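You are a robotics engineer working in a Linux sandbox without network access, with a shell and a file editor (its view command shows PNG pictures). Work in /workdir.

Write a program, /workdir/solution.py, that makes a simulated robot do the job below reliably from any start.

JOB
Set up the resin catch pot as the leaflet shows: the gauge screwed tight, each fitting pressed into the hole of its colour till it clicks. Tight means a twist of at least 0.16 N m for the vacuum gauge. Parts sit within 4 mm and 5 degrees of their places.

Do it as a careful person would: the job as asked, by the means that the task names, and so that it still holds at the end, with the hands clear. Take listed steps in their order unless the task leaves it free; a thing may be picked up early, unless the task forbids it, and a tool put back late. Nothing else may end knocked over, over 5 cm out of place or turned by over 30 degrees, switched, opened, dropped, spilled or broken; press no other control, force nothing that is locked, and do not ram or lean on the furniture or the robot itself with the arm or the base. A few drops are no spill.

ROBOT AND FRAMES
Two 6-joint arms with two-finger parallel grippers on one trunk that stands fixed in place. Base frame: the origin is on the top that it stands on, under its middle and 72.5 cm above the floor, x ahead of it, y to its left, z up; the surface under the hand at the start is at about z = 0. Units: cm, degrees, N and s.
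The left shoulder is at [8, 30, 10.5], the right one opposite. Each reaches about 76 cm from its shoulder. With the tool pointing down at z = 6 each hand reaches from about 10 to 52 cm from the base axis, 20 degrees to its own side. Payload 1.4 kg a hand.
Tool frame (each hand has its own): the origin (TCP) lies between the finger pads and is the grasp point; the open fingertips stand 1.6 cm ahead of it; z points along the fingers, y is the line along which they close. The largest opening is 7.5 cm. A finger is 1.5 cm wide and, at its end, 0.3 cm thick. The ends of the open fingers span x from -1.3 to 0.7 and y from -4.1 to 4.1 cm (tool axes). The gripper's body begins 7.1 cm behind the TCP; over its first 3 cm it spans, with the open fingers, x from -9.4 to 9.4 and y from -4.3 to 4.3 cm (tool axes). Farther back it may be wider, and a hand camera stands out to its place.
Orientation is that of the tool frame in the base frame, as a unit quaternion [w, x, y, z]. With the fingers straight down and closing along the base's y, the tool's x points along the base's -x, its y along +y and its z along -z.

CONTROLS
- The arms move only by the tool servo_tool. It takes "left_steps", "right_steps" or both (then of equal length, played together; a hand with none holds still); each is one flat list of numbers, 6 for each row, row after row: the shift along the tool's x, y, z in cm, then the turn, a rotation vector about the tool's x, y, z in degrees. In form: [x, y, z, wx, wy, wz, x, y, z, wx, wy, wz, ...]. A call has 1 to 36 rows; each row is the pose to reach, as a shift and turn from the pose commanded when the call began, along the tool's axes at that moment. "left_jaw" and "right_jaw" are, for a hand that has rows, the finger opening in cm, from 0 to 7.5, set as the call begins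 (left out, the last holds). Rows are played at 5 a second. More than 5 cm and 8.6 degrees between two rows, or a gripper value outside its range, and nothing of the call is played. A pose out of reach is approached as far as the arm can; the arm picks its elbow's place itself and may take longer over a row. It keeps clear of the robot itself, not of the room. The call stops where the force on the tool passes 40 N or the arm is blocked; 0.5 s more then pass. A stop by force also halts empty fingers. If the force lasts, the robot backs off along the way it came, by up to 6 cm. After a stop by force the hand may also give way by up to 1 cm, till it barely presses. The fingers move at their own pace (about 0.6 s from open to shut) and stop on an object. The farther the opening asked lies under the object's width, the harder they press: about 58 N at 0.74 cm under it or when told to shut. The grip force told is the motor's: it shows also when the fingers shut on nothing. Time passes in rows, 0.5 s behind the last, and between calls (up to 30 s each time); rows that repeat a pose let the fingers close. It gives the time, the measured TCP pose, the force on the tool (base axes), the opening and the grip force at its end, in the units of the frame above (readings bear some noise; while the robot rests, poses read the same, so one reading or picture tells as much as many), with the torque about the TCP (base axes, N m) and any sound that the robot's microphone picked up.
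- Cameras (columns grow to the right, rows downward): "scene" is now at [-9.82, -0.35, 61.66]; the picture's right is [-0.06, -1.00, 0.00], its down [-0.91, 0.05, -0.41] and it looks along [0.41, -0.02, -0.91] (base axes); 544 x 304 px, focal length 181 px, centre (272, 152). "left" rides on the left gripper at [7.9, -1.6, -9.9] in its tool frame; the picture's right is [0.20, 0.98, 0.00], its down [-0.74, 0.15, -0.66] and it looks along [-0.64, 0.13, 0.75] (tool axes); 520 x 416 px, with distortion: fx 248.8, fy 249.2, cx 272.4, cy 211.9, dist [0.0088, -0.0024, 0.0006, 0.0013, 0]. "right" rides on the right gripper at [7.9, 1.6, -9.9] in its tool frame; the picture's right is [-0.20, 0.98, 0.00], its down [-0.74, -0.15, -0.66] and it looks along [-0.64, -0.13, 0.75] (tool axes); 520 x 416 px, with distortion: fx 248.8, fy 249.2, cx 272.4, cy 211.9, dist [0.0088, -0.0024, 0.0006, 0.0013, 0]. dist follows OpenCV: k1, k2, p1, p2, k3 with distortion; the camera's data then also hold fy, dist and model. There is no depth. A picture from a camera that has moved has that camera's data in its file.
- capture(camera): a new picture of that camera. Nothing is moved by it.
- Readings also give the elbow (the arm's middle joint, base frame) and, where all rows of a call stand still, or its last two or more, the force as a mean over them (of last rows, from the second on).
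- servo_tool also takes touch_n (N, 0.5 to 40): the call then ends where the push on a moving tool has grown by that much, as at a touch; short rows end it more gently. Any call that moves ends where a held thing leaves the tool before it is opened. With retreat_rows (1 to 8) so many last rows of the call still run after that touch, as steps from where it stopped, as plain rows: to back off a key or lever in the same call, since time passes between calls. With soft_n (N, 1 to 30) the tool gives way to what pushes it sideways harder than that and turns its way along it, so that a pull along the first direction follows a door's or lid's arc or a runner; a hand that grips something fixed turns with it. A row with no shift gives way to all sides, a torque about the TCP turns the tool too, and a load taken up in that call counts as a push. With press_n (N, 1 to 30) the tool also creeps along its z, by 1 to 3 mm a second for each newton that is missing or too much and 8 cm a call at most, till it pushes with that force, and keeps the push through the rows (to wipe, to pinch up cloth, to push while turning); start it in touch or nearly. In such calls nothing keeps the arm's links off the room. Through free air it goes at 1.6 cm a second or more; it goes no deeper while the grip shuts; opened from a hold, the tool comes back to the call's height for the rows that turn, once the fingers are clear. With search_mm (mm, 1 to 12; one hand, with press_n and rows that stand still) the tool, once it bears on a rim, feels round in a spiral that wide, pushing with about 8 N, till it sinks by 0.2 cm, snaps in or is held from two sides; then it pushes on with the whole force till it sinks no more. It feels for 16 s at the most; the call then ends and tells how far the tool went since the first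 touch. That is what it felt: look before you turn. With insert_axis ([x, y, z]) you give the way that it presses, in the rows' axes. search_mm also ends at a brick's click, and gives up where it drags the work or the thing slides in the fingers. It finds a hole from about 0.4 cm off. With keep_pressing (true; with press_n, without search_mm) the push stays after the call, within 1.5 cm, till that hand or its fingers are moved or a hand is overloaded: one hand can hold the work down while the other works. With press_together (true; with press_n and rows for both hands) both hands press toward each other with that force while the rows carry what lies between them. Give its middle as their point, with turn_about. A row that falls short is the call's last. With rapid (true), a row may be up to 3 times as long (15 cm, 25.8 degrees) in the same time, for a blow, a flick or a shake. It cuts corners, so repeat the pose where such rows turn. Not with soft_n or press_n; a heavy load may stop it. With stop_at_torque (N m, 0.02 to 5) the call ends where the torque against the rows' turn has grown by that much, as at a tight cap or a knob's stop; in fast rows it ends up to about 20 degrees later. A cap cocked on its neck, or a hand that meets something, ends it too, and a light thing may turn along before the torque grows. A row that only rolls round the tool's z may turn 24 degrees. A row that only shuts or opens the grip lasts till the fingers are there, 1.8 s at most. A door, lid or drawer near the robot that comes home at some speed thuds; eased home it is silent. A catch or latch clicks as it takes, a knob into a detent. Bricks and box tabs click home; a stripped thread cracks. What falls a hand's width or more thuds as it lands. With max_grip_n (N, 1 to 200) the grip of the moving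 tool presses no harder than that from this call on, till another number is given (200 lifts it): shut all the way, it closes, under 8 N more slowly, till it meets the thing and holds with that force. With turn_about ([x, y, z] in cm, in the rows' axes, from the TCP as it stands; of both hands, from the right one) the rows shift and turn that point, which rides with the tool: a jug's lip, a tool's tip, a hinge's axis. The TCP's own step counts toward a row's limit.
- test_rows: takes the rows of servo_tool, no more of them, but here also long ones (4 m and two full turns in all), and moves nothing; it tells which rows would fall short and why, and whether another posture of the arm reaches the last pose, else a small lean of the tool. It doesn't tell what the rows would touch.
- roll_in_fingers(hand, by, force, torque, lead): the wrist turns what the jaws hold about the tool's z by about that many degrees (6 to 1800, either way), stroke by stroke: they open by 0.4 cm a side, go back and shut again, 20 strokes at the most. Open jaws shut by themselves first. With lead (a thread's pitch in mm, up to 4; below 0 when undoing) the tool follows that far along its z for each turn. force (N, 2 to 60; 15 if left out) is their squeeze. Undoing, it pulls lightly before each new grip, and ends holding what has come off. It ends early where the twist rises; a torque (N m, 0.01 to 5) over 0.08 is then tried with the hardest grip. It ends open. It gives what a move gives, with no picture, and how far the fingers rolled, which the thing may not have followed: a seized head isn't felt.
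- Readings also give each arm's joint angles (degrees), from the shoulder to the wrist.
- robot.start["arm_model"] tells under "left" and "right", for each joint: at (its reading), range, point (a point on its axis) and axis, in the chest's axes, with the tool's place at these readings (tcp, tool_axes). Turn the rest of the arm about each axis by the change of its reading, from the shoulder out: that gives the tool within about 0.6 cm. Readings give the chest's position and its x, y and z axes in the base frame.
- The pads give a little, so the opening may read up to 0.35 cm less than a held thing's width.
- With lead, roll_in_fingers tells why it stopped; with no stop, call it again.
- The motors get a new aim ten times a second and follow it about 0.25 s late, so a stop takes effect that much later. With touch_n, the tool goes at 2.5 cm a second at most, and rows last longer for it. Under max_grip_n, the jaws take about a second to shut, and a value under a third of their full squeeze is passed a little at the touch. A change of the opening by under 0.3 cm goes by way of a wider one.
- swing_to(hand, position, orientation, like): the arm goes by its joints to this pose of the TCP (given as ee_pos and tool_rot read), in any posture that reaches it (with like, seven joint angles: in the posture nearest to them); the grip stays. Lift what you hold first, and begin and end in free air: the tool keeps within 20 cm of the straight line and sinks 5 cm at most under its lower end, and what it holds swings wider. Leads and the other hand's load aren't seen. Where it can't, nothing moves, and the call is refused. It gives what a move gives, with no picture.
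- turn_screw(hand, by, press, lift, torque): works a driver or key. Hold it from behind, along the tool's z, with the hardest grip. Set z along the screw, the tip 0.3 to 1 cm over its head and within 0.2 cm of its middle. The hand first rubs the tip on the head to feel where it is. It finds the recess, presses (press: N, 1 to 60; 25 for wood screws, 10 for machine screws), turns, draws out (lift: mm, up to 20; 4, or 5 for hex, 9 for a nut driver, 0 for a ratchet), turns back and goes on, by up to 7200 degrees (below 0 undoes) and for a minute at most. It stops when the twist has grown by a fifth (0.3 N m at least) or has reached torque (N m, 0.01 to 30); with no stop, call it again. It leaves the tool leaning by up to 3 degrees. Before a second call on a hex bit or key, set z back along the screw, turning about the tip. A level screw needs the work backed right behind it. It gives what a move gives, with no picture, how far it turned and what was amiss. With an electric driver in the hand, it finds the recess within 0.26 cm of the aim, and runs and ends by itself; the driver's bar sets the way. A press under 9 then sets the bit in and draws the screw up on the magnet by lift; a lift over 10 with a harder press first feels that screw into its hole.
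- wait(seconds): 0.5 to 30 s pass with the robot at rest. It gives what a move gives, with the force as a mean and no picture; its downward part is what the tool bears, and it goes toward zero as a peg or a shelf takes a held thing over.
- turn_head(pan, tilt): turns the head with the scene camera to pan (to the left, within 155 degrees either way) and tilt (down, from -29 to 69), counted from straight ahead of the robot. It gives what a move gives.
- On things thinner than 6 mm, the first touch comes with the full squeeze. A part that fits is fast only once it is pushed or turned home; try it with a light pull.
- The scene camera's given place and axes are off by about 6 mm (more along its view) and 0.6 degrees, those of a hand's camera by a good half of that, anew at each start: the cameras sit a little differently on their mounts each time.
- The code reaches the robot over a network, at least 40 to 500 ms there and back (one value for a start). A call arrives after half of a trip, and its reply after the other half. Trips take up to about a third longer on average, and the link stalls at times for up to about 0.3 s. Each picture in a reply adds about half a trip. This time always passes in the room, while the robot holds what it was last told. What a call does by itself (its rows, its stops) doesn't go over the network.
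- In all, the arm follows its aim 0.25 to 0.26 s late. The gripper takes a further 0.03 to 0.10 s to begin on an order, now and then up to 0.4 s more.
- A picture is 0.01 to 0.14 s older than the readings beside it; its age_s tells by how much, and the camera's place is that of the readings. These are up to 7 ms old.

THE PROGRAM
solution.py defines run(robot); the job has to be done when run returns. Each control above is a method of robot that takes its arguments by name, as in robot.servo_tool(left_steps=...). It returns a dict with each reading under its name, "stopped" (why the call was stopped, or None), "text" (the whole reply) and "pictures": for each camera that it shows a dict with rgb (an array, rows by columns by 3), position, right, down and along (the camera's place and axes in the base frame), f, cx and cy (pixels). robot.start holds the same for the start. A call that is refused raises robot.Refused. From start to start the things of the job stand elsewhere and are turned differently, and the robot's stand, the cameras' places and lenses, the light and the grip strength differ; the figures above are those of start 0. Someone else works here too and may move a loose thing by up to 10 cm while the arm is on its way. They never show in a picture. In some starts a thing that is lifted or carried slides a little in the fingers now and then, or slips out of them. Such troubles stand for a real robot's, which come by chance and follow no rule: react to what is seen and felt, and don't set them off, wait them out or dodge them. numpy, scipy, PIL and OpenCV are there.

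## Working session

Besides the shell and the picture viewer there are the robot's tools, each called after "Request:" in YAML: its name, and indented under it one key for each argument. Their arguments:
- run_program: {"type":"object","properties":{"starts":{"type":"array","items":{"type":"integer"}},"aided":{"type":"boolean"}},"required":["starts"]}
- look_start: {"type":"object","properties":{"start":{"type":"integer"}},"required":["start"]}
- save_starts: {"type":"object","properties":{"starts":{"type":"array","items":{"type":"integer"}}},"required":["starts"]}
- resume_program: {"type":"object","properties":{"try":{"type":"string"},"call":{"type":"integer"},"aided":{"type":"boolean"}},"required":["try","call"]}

Start 0 reads:
time_s: 0.0
left_ee_pos: [40.04, 29.27, 11.56]
left_tool_rot: [0.002, -0.003, 1.0, -0.009]
left_wrist_force: [0.5, -0.5, 0.0]
left_wrist_torque: [-0.05, 0.03, 0.02]
left_width: 7.51
left_finger_force: 0.1
left_joint angles: [0.6, 24.9, 0.0, 76.2, 78.6, 89.0, 0.9]
left_elbow: [19.11, 29.89, 34.38]
right_ee_pos: [39.94, -29.34, 12.3]
right_tool_rot: [-0.003, 0.004, 1.0, 0.009]
right_wrist_force: [0.1, -0.2, 0.5]
right_wrist_torque: [-0.02, 0.01, -0.01]
right_width: 7.51
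right_finger_force: 0.0
right_joint angles: [0.5, 25.5, 0.0, 73.8, 81.1, 89.0, 1.0]
right_elbow: [19.41, -29.89, 34.3]
chest position: [0.01, 0.0, 10.51]
chest axes: [[1.0, 0.0, 0.0], [0.0, 1.0, 0.0], [0.0, 0.0, 1.0]]
head pan, tilt: [-3.2, 66.0]
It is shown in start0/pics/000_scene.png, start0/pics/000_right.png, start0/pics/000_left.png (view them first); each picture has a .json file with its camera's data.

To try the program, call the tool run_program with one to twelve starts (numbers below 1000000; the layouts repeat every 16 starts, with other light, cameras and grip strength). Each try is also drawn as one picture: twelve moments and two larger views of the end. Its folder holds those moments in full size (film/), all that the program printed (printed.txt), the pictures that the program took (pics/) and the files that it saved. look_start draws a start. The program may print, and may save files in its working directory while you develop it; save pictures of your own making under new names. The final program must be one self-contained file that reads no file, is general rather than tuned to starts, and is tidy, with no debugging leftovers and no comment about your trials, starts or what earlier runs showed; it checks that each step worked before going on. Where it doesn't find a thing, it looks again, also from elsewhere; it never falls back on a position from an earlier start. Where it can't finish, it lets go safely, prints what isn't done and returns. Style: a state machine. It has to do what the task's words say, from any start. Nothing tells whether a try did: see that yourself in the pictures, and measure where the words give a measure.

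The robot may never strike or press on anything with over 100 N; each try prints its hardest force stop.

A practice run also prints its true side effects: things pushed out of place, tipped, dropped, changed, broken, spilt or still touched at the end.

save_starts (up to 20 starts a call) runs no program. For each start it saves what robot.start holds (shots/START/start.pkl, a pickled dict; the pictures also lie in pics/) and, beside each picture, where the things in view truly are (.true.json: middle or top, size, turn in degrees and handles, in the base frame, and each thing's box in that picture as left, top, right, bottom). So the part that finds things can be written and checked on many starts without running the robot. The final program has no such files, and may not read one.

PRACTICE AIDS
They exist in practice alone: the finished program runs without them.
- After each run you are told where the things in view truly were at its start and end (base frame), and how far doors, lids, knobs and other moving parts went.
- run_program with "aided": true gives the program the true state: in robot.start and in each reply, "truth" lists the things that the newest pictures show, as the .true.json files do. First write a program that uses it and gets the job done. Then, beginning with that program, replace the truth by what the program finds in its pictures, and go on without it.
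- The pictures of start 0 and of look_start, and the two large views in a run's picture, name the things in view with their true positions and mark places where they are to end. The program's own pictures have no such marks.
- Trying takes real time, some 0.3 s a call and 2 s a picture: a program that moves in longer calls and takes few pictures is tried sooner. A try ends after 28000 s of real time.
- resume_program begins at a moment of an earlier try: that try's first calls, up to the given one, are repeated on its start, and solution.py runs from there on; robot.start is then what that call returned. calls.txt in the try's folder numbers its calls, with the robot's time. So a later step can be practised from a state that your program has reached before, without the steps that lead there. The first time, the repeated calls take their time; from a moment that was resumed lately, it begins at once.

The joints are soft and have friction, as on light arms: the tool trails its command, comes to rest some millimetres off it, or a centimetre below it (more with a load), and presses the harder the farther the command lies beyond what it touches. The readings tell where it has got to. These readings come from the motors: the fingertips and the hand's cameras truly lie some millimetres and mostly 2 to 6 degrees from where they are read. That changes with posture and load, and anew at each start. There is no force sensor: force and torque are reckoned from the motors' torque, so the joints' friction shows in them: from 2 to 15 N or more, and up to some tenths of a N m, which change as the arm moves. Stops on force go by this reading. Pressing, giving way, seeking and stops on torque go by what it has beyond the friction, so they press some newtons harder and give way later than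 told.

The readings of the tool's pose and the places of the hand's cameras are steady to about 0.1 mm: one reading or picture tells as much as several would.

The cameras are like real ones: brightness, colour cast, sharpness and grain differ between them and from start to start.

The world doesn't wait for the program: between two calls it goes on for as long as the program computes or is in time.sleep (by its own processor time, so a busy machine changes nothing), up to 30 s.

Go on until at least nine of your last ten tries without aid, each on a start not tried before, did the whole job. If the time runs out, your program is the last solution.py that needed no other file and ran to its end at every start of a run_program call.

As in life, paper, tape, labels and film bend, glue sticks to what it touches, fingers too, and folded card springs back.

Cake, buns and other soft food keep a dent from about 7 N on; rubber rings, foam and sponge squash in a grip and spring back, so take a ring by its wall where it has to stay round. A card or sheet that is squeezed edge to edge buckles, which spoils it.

```bash
cd /workdir; ls -laR . | head -50; cat start0/pics/*.json
```

```text
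.:
total 16
drwxr-xr-x  4 agent agent 4096 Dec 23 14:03 .
drwxr-xr-x 22 root  root  4096 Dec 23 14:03 ..
drwxr-xr-x  2 agent agent 4096 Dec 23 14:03 pics
drwxr-xr-x  3 agent agent 4096 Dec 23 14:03 start0

./pics:
total 8
drwxr-xr-x 2 agent agent 4096 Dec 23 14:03 .
drwxr-xr-x 4 agent agent 4096 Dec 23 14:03 ..

./start0:
total 12
drwxr-xr-x 3 agent agent 4096 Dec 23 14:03 .
drwxr-xr-x 4 agent agent 4096 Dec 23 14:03 ..
drwxr-xr-x 2 agent agent 4096 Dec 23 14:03 pics

./start0/pics:
total 912
drwxr-xr-x 2 agent agent   4096 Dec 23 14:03 .
drwxr-xr-x 3 agent agent   4096 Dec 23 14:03 ..
-rw-r--r-- 1 agent agent    273 Jan  1  1970 000_left.json
-rw-r--r-- 1 agent agent 295972 Jan  1  1970 000_left.png
-rw-r--r-- 1 agent agent    272 Jan  1  1970 000_right.json
-rw-r--r-- 1 agent agent 298522 Jan  1  1970 000_right.png
-rw-r--r-- 1 agent agent    193 Jan  1  1970 000_scene.json
-rw-r--r-- 1 agent agent 314593 Jan  1  1970 000_scene.png
{"position": [32.02, 27.83, 21.43], "right": [-0.2082, 0.9778, -0.0198], "down": [0.7351, 0.1699, 0.6563], "along": [0.6452, 0.122, -0.7542], "f": 248.8, "cx": 272.4, "cy": 211.9, "fy": 249.2, "dist": [0.0088, -0.0024, 0.0006, 0.0013, 0], "model": "radial", "age_s": 0.041}{"position": [32.16, -27.86, 22.37], "right": [0.212, 0.9771, 0.0147], "down": [0.742, -0.1707, 0.6483], "along": [0.636, -0.1265, -0.7613], "f": 248.8, "cx": 272.4, "cy": 211.9, "fy": 249.2, "dist": [0.0088, -0.0024, 0.0006, 0.0013, 0], "model": "radial", "age_s": 0.019}{"position": [-9.82, -0.35, 61.66], "right": [-0.0564, -0.9984, 0.0], "down": [-0.912, 0.0515, -0.407], "along": [0.4064, -0.023, -0.9134], "f": 181.3, "cx": 272.0, "cy": 152.0, "age_s": 0.026}
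```

View /workdir/start0/pics/000_scene.png

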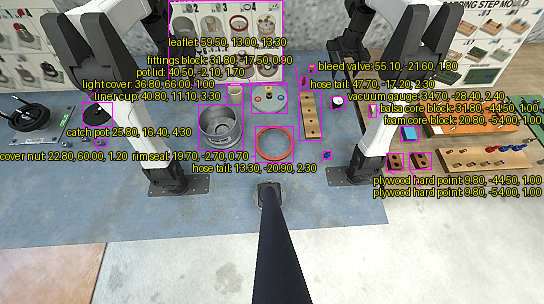

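View /workdir/start0/pics/000_right.png

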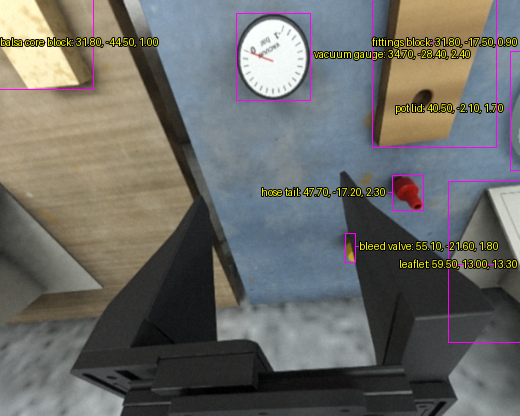

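View /workdir/start0/pics/000_left.png

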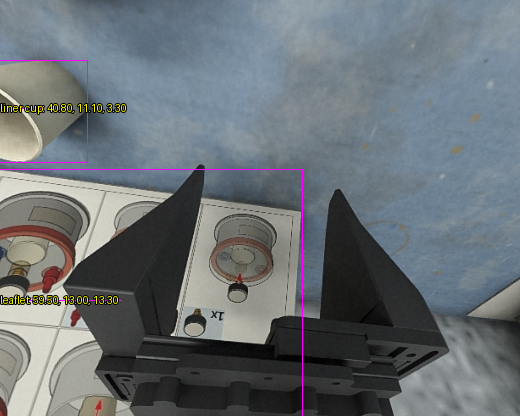

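Request:
save_starts:
  starts: [0,1,2,3,4,5,6,7,8,9,10,11,12,13,14,15]

```text
shots/0: start.pkl, pics/000_scene.true.json, pics/000_right.true.json, pics/000_left.true.json
shots/1: start.pkl, pics/000_scene.true.json, pics/000_right.true.json, pics/000_left.true.json
shots/2: start.pkl, pics/000_scene.true.json, pics/000_right.true.json, pics/000_left.true.json
shots/3: start.pkl, pics/000_scene.true.json, pics/000_right.true.json, pics/000_left.true.json
shots/4: start.pkl, pics/000_scene.true.json, pics/000_right.true.json, pics/000_left.true.json
shots/5: start.pkl, pics/000_scene.true.json, pics/000_right.true.json, pics/000_left.true.json
shots/6: start.pkl, pics/000_scene.true.json, pics/000_right.true.json, pics/000_left.true.json
shots/7: start.pkl, pics/000_scene.true.json, pics/000_right.true.json, pics/000_left.true.json
shots/8: start.pkl, pics/000_scene.true.json, pics/000_right.true.json, pics/000_left.true.json
shots/9: start.pkl, pics/000_scene.true.json, pics/000_right.true.json, pics/000_left.true.json
shots/10: start.pkl, pics/000_scene.true.json, pics/000_right.true.json, pics/000_left.true.json
shots/11: start.pkl, pics/000_scene.true.json, pics/000_right.true.json, pics/000_left.true.json
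shots/12: start.pkl, pics/000_scene.true.json, pics/000_right.true.json, pics/000_left.true.json
shots/13: start.pkl, pics/000_scene.true.json, pics/000_right.true.json, pics/000_left.true.json
shots/14: start.pkl, pics/000_scene.true.json, pics/000_right.true.json, pics/000_left.true.json
shots/15: start.pkl, pics/000_scene.true.json, pics/000_right.true.json, pics/000_left.true.json
```

Request:
look_start:
  start: 1

```text
time_s: 0.0
left_ee_pos: [39.86, 29.2, 11.61]
left_tool_rot: [0.0, -0.002, 1.0, -0.011]
left_wrist_force: [0.2, -0.4, -0.3]
left_wrist_torque: [0.03, 0.0, 0.01]
left_width: 7.5
left_finger_force: 0.0
left_joint angles: [0.6, 24.8, 0.0, 76.3, 78.9, 88.8, 0.9]
left_elbow: [19.12, 29.8, 34.49]
right_ee_pos: [39.88, -29.21, 12.25]
right_tool_rot: [-0.005, 0.003, 1.0, 0.01]
right_wrist_force: [-0.3, 0.4, -0.5]
right_wrist_torque: [-0.01, -0.01, 0.0]
right_width: 7.5
right_finger_force: 0.1
right_joint angles: [0.6, 25.5, 0.0, 73.9, 81.1, 88.8, 0.9]
right_elbow: [19.38, -29.9, 34.3]
chest position: [-0.0, 0.01, 10.49]
chest axes: [[1.0, 0.0, 0.0], [0.0, 1.0, 0.0], [0.0, 0.0, 1.0]]
head pan, tilt: [2.5, 60.6]
pictures: runs/002_start1/pics/000_scene.png, runs/002_start1/pics/000_right.png, runs/002_start1/pics/000_left.png
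```

```bash
cd /workdir; ls -R shots/0 runs; cat shots/0/pics/000_scene.true.json; echo; python3 -c "
import pickle
d=pickle.load(open('shots/0/start.pkl','rb'))
for k,v in d.items():
    if k=='pictures':
        for c,p in v.items(): print(c,{a:(b if a!='rgb' else b.shape) for a,b in p.items()})
    else: print(repr(k),v)
"; nproc; free -g; python3 --version; pip list 2>/dev/null
```

```text
runs:
002_start1

runs/002_start1:
pics

runs/002_start1/pics:
000_left.json
000_left.png
000_right.json
000_right.png
000_scene.json
000_scene.png

shots/0:
pics
start.pkl

shots/0/pics:
000_left.json
000_left.png
000_left.true.json
000_right.json
000_right.png
000_right.true.json
000_scene.json
000_scene.png
000_scene.true.json
{"time_s": 0.0, "things": [{"name": "catch pot", "centre": [25.8, 16.4, 4.3], "size": [15.0, 15.0, 8.5], "yaw": -88.0, "tilt": 0, "foot_top_z": [0.0, 8.5], "box": [198, 104, 243, 150]}, {"name": "liner cup", "centre": [40.8, 11.1, 3.3], "size": [5.6, 5.5, 6.6], "yaw": -144.0, "tilt": 0, "foot_top_z": [0.0, 6.6], "box": [227, 83, 243, 104]}, {"name": "rim seal", "centre": [19.7, -2.7, 0.7], "size": [14.2, 14.2, 1.4], "yaw": 24.0, "tilt": 0, "foot_top_z": [0.0, 1.4], "box": [255, 126, 293, 162]}, {"name": "pot lid", "centre": [40.5, -2.1, 1.7], "size": [14.8, 14.8, 3.3], "yaw": -88.0, "tilt": 0, "foot_top_z": [0.0, 3.3], "box": [251, 83, 287, 113]}, {"name": "vacuum gauge", "centre": [34.7, -28.4, 2.4], "size": [4.4, 4.4, 4.8], "yaw": -71.0, "tilt": 0, "foot_top_z": [0.0, 4.8], "box": [331, 96, 344, 109]}, {"name": "hose tail", "centre": [47.7, -17.2, 2.3], "size": [2.0, 2.0, 4.5], "yaw": -96.0, "tilt": 0, "foot_top_z": [0.0, 4.5], "box": [301, 76, 306, 86]}, {"name": "hose tail", "centre": [13.3, -20.9, 2.3], "size": [2.0, 2.0, 4.5], "yaw": -79.0, "tilt":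 0, "foot_top_z": [0.0, 4.5], "box": [323, 151, 330, 159]}, {"name": "bleed valve", "centre": [55.1, -21.6, 1.8], "size": [2.2, 2.2, 3.5], "yaw": 9.0, "tilt": 0, "foot_top_z": [0.0, 3.5], "box": [309, 64, 314, 73]}, {"name": "fittings block", "centre": [31.8, -17.5, 0.9], "size": [5.6, 22.0, 1.8], "yaw": -90.0, "tilt": 0, "foot_top_z": [0.0, 1.8], "box": [299, 91, 321, 140]}, {"name": "balsa core block", "centre": [31.8, -44.5, 1.0], "size": [3.9, 5.6, 2.0], "yaw": -93.0, "tilt": 0, "foot_top_z": [0.0, 2.0], "box": [368, 104, 376, 117]}, {"name": "leaflet", "centre": [59.5, 13.0, 13.3], "size": [42.0, 19.3, 26.5], "yaw": -90.0, "tilt": 0, "foot_top_z": [0.0, 26.5], "box": [168, 0, 282, 85]}, {"name": "foam core block", "centre": [20.8, -54.0, 1.0], "size": [3.9, 5.6, 2.0], "yaw": -95.0, "tilt": 0, "foot_top_z": [0.0, 2.0], "box": [400, 126, 418, 141]}, {"name": "plywood hard point", "centre": [9.8, -44.5, 1.0], "size": [4.0, 5.6, 2.0], "yaw": -94.0, "tilt": 0, "foot_top_z": [0.0, 2.0], "box": [386, 153, 403, 170]}, {"name": "cover nut", "centre": [22.8, 60.0, 1.2], "size": [2.5, 2.5, 2.3], "yaw": -90.0, "tilt": 0, "foot_top_z": [0.0, 2.3], "box": [95, 139, 106, 146]}, {"name": "light cover", "centre": [36.8, 66.0, 1.0], "size": [11.4, 11.4, 1.9], "yaw": -90.0, "tilt": 0, "foot_top_z": [0.0, 1.9], "box": [82, 102, 112, 126]}, {"name": "plywood hard point", "centre": [9.8, -54.0, 1.0], "size": [4.0, 5.6, 2.0], "yaw": -86.0, "tilt": 0, "foot_top_z": [0.0, 2.0], "box": [409, 152, 431, 169]}]}
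'stopped' None
'text' time_s: 0.0
left_ee_pos: [40.04, 29.27, 11.56]
left_tool_rot: [0.002, -0.003, 1.0, -0.009]
left_wrist_force: [0.5, -0.5, 0.0]
left_wrist_torque: [-0.05, 0.03, 0.02]
left_width: 7.51
left_finger_force: 0.1
left_joint angles: [0.6, 24.9, 0.0, 76.2, 78.6, 89.0, 0.9]
left_elbow: [19.11, 29.89, 34.38]
right_ee_pos: [39.94, -29.34, 12.3]
right_tool_rot: [-0.003, 0.004, 1.0, 0.009]
right_wrist_force: [0.1, -0.2, 0.5]
right_wrist_torque: [-0.02, 0.01, -0.01]
right_width: 7.51
right_finger_force: 0.0
right_joint angles: [0.5, 25.5, 0.0, 73.8, 81.1, 89.0, 1.0]
right_elbow: [19.41, -29.89, 34.3]
chest position: [0.01, 0.0, 10.51]
chest axes: [[1.0, 0.0, 0.0], [0.0, 1.0, 0.0], [0.0, 0.0, 1.0]]
head pan, tilt: [-3.2, 66.0]
'time_s' 0.0
'left_ee_pos' [40.04, 29.27, 11.56]
'left_tool_rot' [0.002, -0.003, 1.0, -0.009]
'left_wrist_force' [0.5, -0.5, 0.0]
'left_wrist_torque' [-0.05, 0.03, 0.02]
'left_width' 7.51
'left_finger_force' 0.1
'left_joint angles' [0.6, 24.9, 0.0, 76.2, 78.6, 89.0, 0.9]
'left_elbow' [19.11, 29.89, 34.38]
'right_ee_pos' [39.94, -29.34, 12.3]
'right_tool_rot' [-0.003, 0.004, 1.0, 0.009]
'right_wrist_force' [0.1, -0.2, 0.5]
'right_wrist_torque' [-0.02, 0.01, -0.01]
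'right_width' 7.51
'right_finger_force' 0.0
'right_joint angles' [0.5, 25.5, 0.0, 73.8, 81.1, 89.0, 1.0]
'right_elbow' [19.41, -29.89, 34.3]
'chest position' [0.01, 0.0, 10.51]
'chest axes' [[1.0, 0.0, 0.0], [0.0, 1.0, 0.0], [0.0, 0.0, 1.0]]
'head pan, tilt' [-3.2, 66.0]
scene {'position': array([-9.82, -0.35, 61.66]), 'right': array([-0.0564, -0.9984,  0.    ]), 'down': array([-0.912 ,  0.0515, -0.407 ]), 'along': array([ 0.4064, -0.023 , -0.9134]), 'f': 181.3, 'cx': 272.0, 'cy': 152.0, 'age_s': 0.026, 'rgb': (304, 544, 3)}
right {'position': array([ 32.16, -27.86,  22.37]), 'right': array([0.212 , 0.9771, 0.0147]), 'down': array([ 0.742 , -0.1707,  0.6483]), 'along': array([ 0.636 , -0.1265, -0.7613]), 'f': 248.8, 'cx': 272.4, 'cy': 211.9, 'fy': 249.2, 'dist': array([ 0.0088, -0.0024,  0.0006,  0.0013,  0.    ]), 'model': 'radial', 'age_s': 0.019, 'rgb': (416, 520, 3)}
left {'position': array([32.02, 27.83, 21.43]), 'right': array([-0.2082,  0.9778, -0.0198]), 'down': array([0.7351, 0.1699, 0.6563]), 'along': array([ 0.6452,  0.122 , -0.7542]), 'f': 248.8, 'cx': 272.4, 'cy': 211.9, 'fy': 249.2, 'dist': array([ 0.0088, -0.0024,  0.0006,  0.0013,  0.    ]), 'model': 'radial', 'age_s': 0.041, 'rgb': (416, 520, 3)}
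'arm_model' {'left': {'at': [0.58, 24.91, 0.0, 76.22, 78.61, 88.96, 0.94], 'range': [[-148.0, 173.0], [-88.0, 118.0], [0.0, 0.0], [2.0, 175.0], [-88.0, 88.0], [2.0, 178.0], [-118.0, 118.0]], 'point': [[6.0, 30.0, -4.09], [8.0, 29.98, 0.0], [8.0, 29.98, 0.0], [19.12, 29.86, 23.95], [44.32, 29.61, 25.1], [48.3, 29.57, 17.72], [44.37, 29.55, 14.18]], 'axis': [[0.0, 0.0, -1.0], [0.0101, 1.0, 0.0], [0.0, 0.0, 0.0], [0.0101, 1.0, 0.0], [0.0101, 1.0, 0.0], [0.9999, -0.0101, 0.0046], [-0.0044, 0.0182, 0.9998]], 'slides': [False, False, False, False, False, False, False], 'tcp': [40.03, 29.28, 1.06], 'tool_axes': [[-1.0, -0.0063, -0.0043], [-0.0062, 0.9998, -0.0182], [0.0044, -0.0182, -0.9998]]}, 'right': {'at': [0.48, 25.51, 0.0, 73.82, 81.06, 88.98, 0.98], 'range': [[-148.0, 173.0], [-88.0, 118.0], [0.0, 0.0], [2.0, 175.0], [-88.0, 88.0], [2.0, 178.0], [-118.0, 118.0]], 'point': [[6.0, -30.0, -4.09], [8.0, -29.98, 0.0], [8.0, -29.98, 0.0], [19.37, -29.88, 23.83], [44.52, -29.67, 25.78], [48.42, -29.64, 18.35], [44.44, -29.61, 14.85]], 'axis': [[0.0, 0.0, 1.0], [-0.0084, 1.0, 0.0], [0.0, 0.0, 0.0], [-0.0084, 1.0, 0.0], [-0.0084, 1.0, 0.0], [-0.9999, -0.0084, 0.0068], [-0.0069, 0.0178, -0.9998]], 'slides': [False, False, False, False, False, False, False], 'tcp': [39.95, -29.34, 1.79], 'tool_axes': [[-0.9999, 0.0087, 0.0071], [0.0088, 0.9998, 0.0177], [-0.0069, 0.0178, -0.9998]]}}
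2
               total        used        free      shared  buff/cache   available
Mem:               3           0           3           0           0           3
Swap:              0           0           0
Python 3.13.15
```

View /workdir/runs/002_start1/pics/000_scene.png

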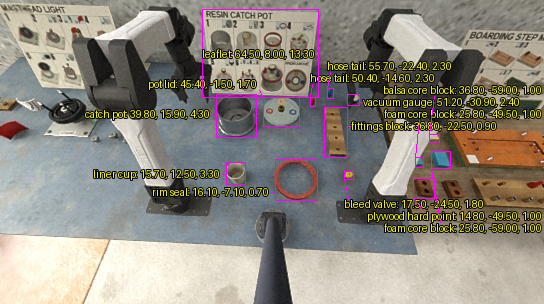

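```bash
cd /workdir; mkdir -p dev tmp; cat > dev/tab.py <<'E'
import json,pickle,numpy as np,cv2
names=['catch pot','liner cup','rim seal','pot lid','vacuum gauge','hose tail','bleed valve','fittings block','leaflet']
ims=[]
for s in range(16):
    T={}
    for c in ['scene','left','right']:
        for t in json.load(open(f'shots/{s}/pics/000_{c}.true.json'))['things']:
            T[(t['name'],tuple(t['centre']))]=t
    d=pickle.load(open(f'shots/{s}/start.pkl','rb'))
    print('---',s,d['head pan, tilt'],d['pictures']['scene']['position'],d['pictures']['scene']['f'],d['pictures']['left']['f'], d['left_ee_pos'],d['right_ee_pos'])
    for n in names:
        for k,t in T.items():
            if k[0]==n: print('  ',n,t['centre'],t['size'],t['yaw'],t['tilt'],t['foot_top_z'],{a:b for a,b in t.items() if a not in('name','centre','size','yaw','tilt','foot_top_z','box')})
    ims.append(d['pictures']['scene']['rgb'][...,::-1])
for k in range(4):
    g=ims[4*k:4*k+4]
    cv2.imwrite(f'tmp/scenes{k}.png',cv2.resize(np.vstack([np.hstack(g[:2]),np.hstack(g[2:])]),None,fx=1.7,fy=1.7,interpolation=cv2.INTER_CUBIC))
E
python3 dev/tab.py; python3 -c "import cv2,scipy,numpy;print(cv2.__version__,scipy.__version__,numpy.__version__)"; python3 -c "import matplotlib"; python3 -c "import torch"; which gcc g++
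```

```text
--- 0 [-3.2, 66.0] [-9.82 -0.35 61.66] 181.3 248.8 [40.04, 29.27, 11.56] [39.94, -29.34, 12.3]
   catch pot [25.8, 16.4, 4.3] [15.0, 15.0, 8.5] -88.0 0 [0.0, 8.5] {}
   liner cup [40.8, 11.1, 3.3] [5.6, 5.5, 6.6] -144.0 0 [0.0, 6.6] {}
   rim seal [19.7, -2.7, 0.7] [14.2, 14.2, 1.4] 24.0 0 [0.0, 1.4] {}
   pot lid [40.5, -2.1, 1.7] [14.8, 14.8, 3.3] -88.0 0 [0.0, 3.3] {}
   vacuum gauge [34.7, -28.4, 2.4] [4.4, 4.4, 4.8] -71.0 0 [0.0, 4.8] {}
   hose tail [47.7, -17.2, 2.3] [2.0, 2.0, 4.5] -96.0 0 [0.0, 4.5] {}
   hose tail [13.3, -20.9, 2.3] [2.0, 2.0, 4.5] -79.0 0 [0.0, 4.5] {}
   bleed valve [55.1, -21.6, 1.8] [2.2, 2.2, 3.5] 9.0 0 [0.0, 3.5] {}
   fittings block [31.8, -17.5, 0.9] [5.6, 22.0, 1.8] -90.0 0 [0.0, 1.8] {}
   leaflet [59.5, 13.0, 13.3] [42.0, 19.3, 26.5] -90.0 0 [0.0, 26.5] {}
--- 1 [2.5, 60.6] [-9.13  0.3  62.27] 194.5 248.8 [39.86, 29.2, 11.61] [39.88, -29.21, 12.25]
   catch pot [39.8, 15.9, 4.3] [15.0, 15.0, 8.5] -175.0 0 [0.0, 8.5] {}
   liner cup [15.7, 12.5, 3.3] [5.6, 5.5, 6.6] -42.0 0 [0.0, 6.6] {}
   rim seal [16.1, -7.1, 0.7] [14.2, 14.2, 1.4] 133.0 0 [0.0, 1.4] {}
   pot lid [45.4, -1.5, 1.7] [14.8, 14.8, 3.3] -90.0 0 [0.0, 3.3] {}
   vacuum gauge [51.2, -30.9, 2.4] [4.4, 4.4, 4.8] -155.0 0 [0.0, 4.8] {}
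   hose tail [50.4, -14.6, 2.3] [2.0, 2.0, 4.5] 155.0 0 [0.0, 4.5] {}
   hose tail [55.7, -22.4, 2.3] [2.0, 2.0, 4.5] -44.0 0 [0.0, 4.5] {}
   bleed valve [17.5, -24.5, 1.8] [2.2, 2.2, 3.5] -166.0 0 [0.0, 3.5] {}
   fittings block [36.8, -22.5, 0.9] [5.6, 22.0, 1.8] -90.0 0 [0.0, 1.8] {}
   leaflet [64.5, 8.0, 13.3] [42.0, 19.3, 26.5] -90.0 0 [0.0, 26.5] {}
--- 2 [-10.3, 52.1] [-8.28 -1.41 63.36] 185.7 248.8 [39.91, 29.28, 11.36] [40.08, -29.33, 12.18]
   catch pot [18.5, 12.8, 4.3] [15.0, 15.0, 8.5] -28.0 0 [0.0, 8.5] {}
   liner cup [35.6, 20.0, 3.3] [5.6, 5.5, 6.6] 106.0 0 [0.0, 6.6] {}
   rim seal [17.5, -10.5, 0.7] [14.2, 14.2, 1.4] 155.0 0 [0.0, 1.4] {}
   pot lid [46.3, -18.0, 1.7] [14.8, 14.8, 3.3] -90.0 0 [0.0, 3.3] {}
   vacuum gauge [24.0, -26.2, 2.4] [4.4, 4.4, 4.8] 74.0 0 [0.0, 4.8] {}
   hose tail [30.6, -41.5, 1.0] [2.0, 2.0, 4.5] 178.0 90 [-0.2, 2.2] {}
   hose tail [51.6, -34.0, 2.3] [2.0, 2.0, 4.5] -172.0 0 [0.0, 4.5] {}
   bleed valve [46.1, -3.8, 1.8] [2.2, 2.2, 3.5] -178.0 0 [0.0, 3.5] {}
   fittings block [35.9, -33.8, 0.9] [5.6, 22.0, 1.8] -91.0 0 [0.0, 1.8] {}
   leaflet [64.5, -2.0, 13.3] [42.0, 19.3, 26.5] -90.0 0 [0.0, 26.5] {}
--- 3 [6.4, 50.9] [-8.06  0.89 63.54] 188.1 248.8 [39.93, 29.21, 10.89] [39.9, -29.17, 12.17]
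   catch pot [37.6, 19.4, 4.3] [15.0, 15.0, 8.5] -1.0 0 [0.0, 8.5] {}
   liner cup [13.0, 15.6, 3.3] [5.6, 5.5, 6.6] 43.0 0 [0.0, 6.6] {}
   rim seal [29.2, -5.2, 0.7] [14.2, 14.2, 1.4] -93.0 0 [0.0, 1.4] {}
   pot lid [46.3, -3.0, 1.7] [14.8, 14.8, 3.3] -90.0 0 [0.0, 3.3] {}
   vacuum gauge [62.2, -20.3, 2.4] [4.4, 4.4, 4.8] 71.0 0 [0.0, 4.8] {}
   hose tail [49.7, 12.6, 2.3] [2.0, 2.0, 4.5] -38.0 0 [0.0, 4.5] {}
   hose tail [9.9, 5.0, 2.3] [2.0, 2.0, 4.5] -3.0 0 [0.0, 4.5] {}
   bleed valve [36.9, -31.5, 1.8] [2.2, 2.2, 3.5] -3.0 0 [0.0, 3.5] {}
   fittings block [36.8, -17.5, 0.9] [5.6, 22.0, 1.8] -90.0 0 [0.0, 1.8] {}
   leaflet [65.3, 11.7, 13.3] [42.0, 19.3, 26.5] -90.0 0 [0.0, 26.5] {}
--- 4 [9.1, 62.3] [-9.42  1.05 62.07] 195.9 248.8 [40.02, 29.2, 11.6] [39.94, -29.25, 12.34]
   catch pot [37.3, 15.1, 4.3] [15.0, 15.0, 8.5] -173.0 0 [0.0, 8.5] {}
   liner cup [22.2, 6.0, 3.3] [5.6, 5.5, 6.6] -111.0 0 [0.0, 6.6] {}
   rim seal [24.1, -8.4, 0.7] [14.2, 14.2, 1.4] -15.0 0 [0.0, 1.4] {}
   pot lid [44.5, -7.6, 1.7] [14.8, 14.8, 3.3] -86.0 0 [0.0, 3.3] {}
   vacuum gauge [49.1, -23.4, 2.4] [4.4, 4.4, 4.8] -72.0 0 [0.0, 4.8] {}
   hose tail [30.4, -33.1, 2.3] [2.0, 2.0, 4.5] 75.0 0 [0.0, 4.5] {}
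   hose tail [14.1, -23.0, 2.3] [2.0, 2.0, 4.5] 5.0 0 [0.0, 4.5] {}
   bleed valve [18.4, -28.6, 1.8] [2.2, 2.2, 3.5] 41.0 0 [0.0, 3.5] {}
   fittings block [36.3, -22.9, 0.9] [5.6, 22.0, 1.8] -92.0 0 [0.0, 1.8] {}
   leaflet [64.4, 11.5, 13.3] [42.0, 19.3, 26.5] -91.0 0 [0.0, 26.5] {}
--- 5 [-8.2, 55.1] [-8.55 -1.08 62.97] 237.7 248.8 [39.82, 29.26, 11.57] [39.91, -29.28, 12.25]
   catch pot [41.8, 7.5, 4.3] [15.0, 15.0, 8.5] 87.0 0 [0.0, 8.5] {}
   liner cup [27.2, 3.6, 3.3] [5.6, 5.5, 6.6] -79.0 0 [0.0, 6.6] {}
   rim seal [20.6, -10.0, 0.7] [14.2, 14.2, 1.4] 88.0 0 [0.0, 1.4] {}
   pot lid [44.4, -12.2, 1.7] [14.8, 14.8, 3.3] -95.0 0 [0.0, 3.3] {}
   vacuum gauge [58.1, -29.3, 2.4] [4.4, 4.4, 4.8] 155.0 0 [0.0, 4.8] {}
   hose tail [50.8, -26.3, 2.3] [2.0, 2.0, 4.5] 59.0 0 [0.0, 4.5] {}
   hose tail [25.9, 12.1, 2.3] [2.0, 2.0, 4.5] -116.0 0 [0.0, 4.5] {}
   bleed valve [29.9, -34.2, 1.8] [2.2, 2.2, 3.5] -113.0 0 [0.0, 3.5] {}
   fittings block [36.8, -27.5, 0.9] [5.6, 22.0, 1.8] -90.0 0 [0.0, 1.8] {}
   leaflet [64.6, 7.1, 13.3] [42.0, 19.3, 26.5] -90.0 0 [0.0, 26.5] {}
--- 6 [6.6, 57.0] [-8.73  0.85 62.73] 243.0 248.8 [39.76, 29.16, 11.62] [40.0, -29.24, 12.23]
   catch pot [32.8, 17.0, 4.3] [15.0, 15.0, 8.5] -90.0 0 [0.0, 8.5] {}
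   liner cup [28.0, 31.6, 3.3] [5.6, 5.5, 6.6] -40.0 0 [0.0, 6.6] {}
   rim seal [15.7, 1.7, 0.7] [14.2, 14.2, 1.4] -95.0 0 [0.0, 1.4] {}
   pot lid [41.2, -0.1, 1.7] [14.8, 14.8, 3.3] -91.0 0 [0.0, 3.3] {}
   vacuum gauge [48.4, -23.2, 2.4] [4.4, 4.4, 4.8] -65.0 0 [0.0, 4.8] {}
   hose tail [22.7, -10.4, 2.3] [2.0, 2.0, 4.5] -35.0 0 [0.0, 4.5] {}
   hose tail [28.4, -8.3, 2.3] [2.0, 2.0, 4.5] 33.0 0 [0.0, 4.5] {}
   bleed valve [47.0, -14.8, 1.8] [2.2, 2.2, 3.5] -97.0 0 [0.0, 3.5] {}
   fittings block [31.8, -17.5, 0.9] [5.6, 22.0, 1.8] -90.0 0 [0.0, 1.8] {}
   leaflet [59.6, 14.5, 13.3] [42.0, 19.3, 26.5] -90.0 0 [0.0, 26.5] {}
--- 7 [11.1, 61.9] [-9.19  1.33 61.72] 244.2 248.8 [39.99, 29.25, 11.55] [39.98, -29.23, 12.26]
   catch pot [37.5, 15.8, 4.3] [15.0, 15.0, 8.5] -110.0 0 [0.0, 8.5] {}
   liner cup [33.1, 34.0, 3.3] [5.6, 5.5, 6.6] 36.0 0 [0.0, 6.6] {}
   rim seal [20.5, -3.7, 0.7] [14.2, 14.2, 1.4] -82.0 0 [0.0, 1.4] {}
   pot lid [41.3, -3.0, 1.7] [14.8, 14.8, 3.3] -90.0 0 [0.0, 3.3] {}
   vacuum gauge [25.9, -28.1, 2.4] [4.4, 4.4, 4.8] 79.0 0 [0.0, 4.8] {}
   hose tail [18.4, 9.4, 2.3] [2.0, 2.0, 4.5] -50.0 0 [0.0, 4.5] {}
   hose tail [46.7, -16.6, 2.3] [2.0, 2.0, 4.5] -52.0 0 [0.0, 4.5] {}
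   bleed valve [7.9, -12.2, 1.8] [2.2, 2.2, 3.5] -91.0 0 [0.0, 3.5] {}
   fittings block [31.8, -17.5, 0.9] [5.6, 22.0, 1.8] -90.0 0 [0.0, 1.8] {}
   leaflet [59.5, 13.0, 13.3] [42.0, 19.3, 26.5] -90.0 0 [0.0, 26.5] {}
--- 8 [8.0, 53.7] [-8.38  1.06 63.16] 209.9 248.8 [39.77, 29.29, 11.53] [39.9, -29.29, 12.2]
   catch pot [26.0, 16.3, 4.3] [15.0, 15.0, 8.5] 96.0 0 [0.0, 8.5] {}
   liner cup [28.8, 29.3, 3.3] [5.6, 5.5, 6.6] 174.0 0 [0.0, 6.6] {}
   rim seal [24.8, -8.0, 0.7] [14.2, 14.2, 1.4] -90.0 0 [0.0, 1.4] {}
   pot lid [41.0, -5.6, 1.7] [14.8, 14.8, 3.3] -91.0 0 [0.0, 3.3] {}
   vacuum gauge [37.8, -21.3, 2.4] [4.4, 4.4, 4.8] 101.0 0 [0.0, 4.8] {}
   hose tail [50.1, -30.5, 2.3] [2.0, 2.0, 4.5] 166.0 0 [0.0, 4.5] {}
   hose tail [9.1, 9.5, 2.3] [2.0, 2.0, 4.5] -91.0 0 [0.0, 4.5] {}
   bleed valve [55.1, -25.7, 1.8] [2.2, 2.2, 3.5] 126.0 0 [0.0, 3.5] {}
   fittings block [24.9, -24.0, 0.9] [5.6, 22.0, 1.8] -89.0 0 [0.0, 1.8] {}
   leaflet [59.5, 8.0, 13.3] [42.0, 19.3, 26.5] -90.0 0 [0.0, 26.5] {}
--- 9 [-1.6, 62.7] [-9.38 -0.19 62.03] 206.4 248.8 [39.74, 29.27, 11.71] [39.89, -29.23, 12.3]
   catch pot [32.8, 17.3, 4.3] [15.0, 15.0, 8.5] -127.0 0 [0.0, 8.5] {}
   liner cup [24.1, 34.8, 3.3] [5.6, 5.5, 6.6] -157.0 0 [0.0, 6.6] {}
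   rim seal [22.3, -3.5, 0.7] [14.2, 14.2, 1.4] -95.0 0 [0.0, 1.4] {}
   pot lid [41.3, -3.0, 1.7] [14.8, 14.8, 3.3] -90.0 0 [0.0, 3.3] {}
   vacuum gauge [50.8, -13.7, 1.7] [4.4, 4.4, 4.8] -31.0 60 [-2.2, 5.5] {}
   hose tail [9.5, -11.4, 2.3] [2.0, 2.0, 4.5] -19.0 0 [0.0, 4.5] {}
   hose tail [38.3, -29.4, 2.3] [2.0, 2.0, 4.5] -135.0 0 [0.0, 4.5] {}
   bleed valve [16.4, 11.2, 1.8] [2.2, 2.2, 3.5] 124.0 0 [0.0, 3.5] {}
   fittings block [34.6, -18.5, 0.9] [5.6, 22.0, 1.8] -93.0 0 [0.0, 1.8] {}
   leaflet [59.8, 15.0, 13.3] [42.0, 19.3, 26.5] -91.0 0 [0.0, 26.5] {}
--- 10 [-22.6, 56.2] [-9.16 -2.85 62.83] 182.4 248.8 [39.82, 29.25, 10.77] [40.01, -29.31, 12.2]
   catch pot [30.7, 13.2, 4.3] [15.0, 15.0, 8.5] -125.0 0 [0.0, 8.5] {}
   liner cup [47.0, 19.5, 3.3] [5.6, 5.5, 6.6] -14.0 0 [0.0, 6.6] {}
   rim seal [28.0, -6.8, 0.7] [14.2, 14.2, 1.4] -90.0 0 [0.0, 1.4] {}
   pot lid [46.3, -8.0, 1.7] [14.8, 14.8, 3.3] -90.0 0 [0.0, 3.3] {}
   vacuum gauge [61.3, -22.6, 2.4] [4.4, 4.4, 4.8] 84.0 180 [0.0, 4.8] {}
   hose tail [13.9, -7.6, 2.3] [2.0, 2.0, 4.5] -142.0 0 [0.0, 4.5] {}
   bleed valve [25.2, -20.2, 1.8] [2.2, 2.2, 3.5] 23.0 0 [0.0, 3.5] {}
   fittings block [41.7, -27.4, 0.9] [5.6, 22.0, 1.8] -68.0 0 [0.0, 1.8] {}
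   leaflet [64.5, 8.0, 13.3] [42.0, 19.3, 26.5] -90.0 0 [0.0, 26.5] {}
--- 11 [10.0, 57.8] [-8.89  1.25 62.62] 215.5 248.8 [39.85, 29.22, 11.57] [39.97, -29.2, 12.27]
   catch pot [30.3, 19.0, 4.3] [15.0, 15.0, 8.5] -108.0 0 [0.0, 8.5] {}
   liner cup [8.0, 13.4, 3.3] [5.6, 5.5, 6.6] -143.0 0 [0.0, 6.6] {}
   rim seal [17.5, -6.6, 0.7] [14.2, 14.2, 1.4] 12.0 0 [0.0, 1.4] {}
   pot lid [36.3, -8.0, 1.7] [14.8, 14.8, 3.3] -90.0 0 [0.0, 3.3] {}
   vacuum gauge [54.1, -20.6, 2.4] [4.4, 4.4, 4.8] 46.0 0 [0.0, 4.8] {}
   hose tail [18.2, -32.5, 2.3] [2.0, 2.0, 4.5] 19.0 0 [0.0, 4.5] {}
   hose tail [18.1, 11.7, 2.3] [2.0, 2.0, 4.5] -92.0 0 [0.0, 4.5] {}
   bleed valve [45.0, -23.9, 1.8] [2.2, 2.2, 3.5] 125.0 0 [0.0, 3.5] {}
   fittings block [26.8, -22.5, 0.9] [5.6, 22.0, 1.8] -90.0 0 [0.0, 1.8] {}
   leaflet [55.1, 8.1, 13.3] [42.0, 19.3, 26.5] -90.0 0 [0.0, 26.5] {}
--- 12 [12.8, 65.5] [-9.91  1.39 61.71] 183.8 248.8 [39.82, 29.22, 11.55] [39.9, -29.28, 12.26]
   catch pot [38.1, 24.3, 4.3] [15.0, 15.0, 8.5] 93.0 0 [0.0, 8.5] {}
   liner cup [21.0, 18.0, 3.3] [5.6, 5.5, 6.6] -70.0 0 [0.0, 6.6] {}
   rim seal [22.6, -2.8, 0.7] [14.2, 14.2, 1.4] -98.0 0 [0.0, 1.4] {}
   pot lid [46.3, -8.0, 1.7] [14.8, 14.8, 3.3] -90.0 0 [0.0, 3.3] {}
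   vacuum gauge [29.2, -31.6, 2.4] [4.4, 4.4, 4.8] 152.0 0 [0.0, 4.8] {}
   hose tail [54.4, -29.3, 2.3] [2.0, 2.0, 4.5] -91.0 0 [0.0, 4.5] {}
   hose tail [39.0, 7.4, 2.3] [2.0, 2.0, 4.5] 2.0 0 [0.0, 4.5] {}
   bleed valve [35.2, -13.5, 1.8] [2.2, 2.2, 3.5] 81.0 180 [0.0, 3.5] {}
   fittings block [36.8, -22.5, 0.9] [5.6, 22.0, 1.8] -90.0 0 [0.0, 1.8] {}
   leaflet [64.5, 8.0, 13.3] [42.0, 19.3, 26.5] -90.0 0 [0.0, 26.5] {}
--- 13 [4.3, 57.6] [-8.77  0.54 62.65] 247.9 248.8 [39.68, 29.21, 11.73] [40.0, -29.23, 12.19]
   catch pot [36.8, 22.6, 4.3] [15.0, 15.0, 8.5] 18.0 0 [0.0, 8.5] {}
   liner cup [18.2, 14.1, 3.3] [5.6, 5.5, 6.6] -119.0 0 [0.0, 6.6] {}
   rim seal [18.6, -8.5, 0.7] [14.2, 14.2, 1.4] -104.0 0 [0.0, 1.4] {}
   pot lid [38.6, -1.4, 1.7] [14.8, 14.8, 3.3] -87.0 0 [0.0, 3.3] {}
   vacuum gauge [56.1, -13.5, 1.6] [4.4, 4.4, 4.8] 26.0 61 [-1.8, 5.1] {}
   hose tail [43.2, -31.2, 2.3] [2.0, 2.0, 4.5] 140.0 0 [0.0, 4.5] {}
   hose tail [32.0, -22.1, 2.3] [2.0, 2.0, 4.5] -159.0 0 [0.0, 4.5] {}
   bleed valve [37.6, -26.2, 1.8] [2.2, 2.2, 3.5] -136.0 0 [0.0, 3.5] {}
   fittings block [42.7, -14.7, 0.9] [5.6, 22.0, 1.8] -88.0 0 [0.0, 1.8] {}
   leaflet [58.7, 12.9, 13.3] [42.0, 19.3, 26.5] -91.0 0 [0.0, 26.5] {}
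--- 14 [-7.0, 52.9] [-8.27 -0.94 63.27] 241.2 248.8 [39.93, 29.18, 11.54] [40.08, -29.28, 12.24]
   catch pot [28.0, 13.6, 4.3] [15.0, 15.0, 8.5] -7.0 0 [0.0, 8.5] {}
   liner cup [45.3, 30.2, 3.3] [5.6, 5.5, 6.6] -136.0 0 [0.0, 6.6] {}
   rim seal [23.4, -6.0, 0.7] [14.2, 14.2, 1.4] -14.0 0 [0.0, 1.4] {}
   pot lid [44.0, -5.2, 1.7] [14.8, 14.8, 3.3] -96.0 0 [0.0, 3.3] {}
   vacuum gauge [26.6, -26.6, 2.4] [4.4, 4.4, 4.8] 75.0 0 [0.0, 4.8] {}
   hose tail [38.1, -35.5, 1.0] [2.0, 2.0, 4.5] 166.0 90 [-0.2, 2.2] {}
   hose tail [25.4, -18.3, 2.3] [2.0, 2.0, 4.5] 172.0 0 [0.0, 4.5] {}
   bleed valve [42.8, -19.0, 1.8] [2.2, 2.2, 3.5] -92.0 0 [0.0, 3.5] {}
   fittings block [39.3, -27.7, 0.9] [5.6, 22.0, 1.8] -102.0 0 [0.0, 1.8] {}
   leaflet [64.4, 6.2, 13.3] [42.0, 19.3, 26.5] -90.0 0 [0.0, 26.5] {}
--- 15 [-11.7, 56.8] [-8.81 -1.49 62.75] 195.9 248.8 [39.96, 29.21, 11.67] [39.91, -29.26, 12.33]
   catch pot [26.8, 26.6, 4.3] [15.0, 15.0, 8.5] -30.0 0 [0.0, 8.5] {}
   liner cup [26.5, 10.7, 3.3] [5.6, 5.5, 6.6] -99.0 0 [0.0, 6.6] {}
   rim seal [29.8, -18.0, 0.7] [14.2, 14.2, 1.4] -90.0 0 [0.0, 1.4] {}
   pot lid [46.2, -19.6, 1.7] [14.8, 14.8, 3.3] -90.0 0 [0.0, 3.3] {}
   vacuum gauge [23.3, -36.1, 2.4] [4.4, 4.4, 4.8] -165.0 0 [0.0, 4.8] {}
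   hose tail [58.6, -38.7, 2.3] [2.0, 2.0, 4.5] -93.0 0 [0.0, 4.5] {}
   hose tail [23.8, -6.7, 2.3] [2.0, 2.0, 4.5] -95.0 0 [0.0, 4.5] {}
   bleed valve [39.8, -45.9, 1.8] [2.2, 2.2, 3.5] 20.0 0 [0.0, 3.5] {}
   fittings block [35.2, -33.1, 0.9] [5.6, 22.0, 1.8] -90.0 0 [0.0, 1.8] {}
   leaflet [64.5, -2.0, 13.3] [42.0, 19.3, 26.5] -90.0 0 [0.0, 26.5] {}
4.12.0 1.16.1 2.3.5Traceback (most recent call last):
  File "<string>", line 1, in <module>
    import matplotlib
ModuleNotFoundError: No module named 'matplotlib'
Traceback (most recent call last):
  File "<string>", line 1, in <module>
    import torch
ModuleNotFoundError: No module named 'torch'
which: no gcc in (/usr/local/sbin:/usr/local/bin:/usr/sbin:/usr/bin:/sbin:/bin)
which: no g++ in (/usr/local/sbin:/usr/local/bin:/usr/sbin:/usr/bin:/sbin:/bin)
```

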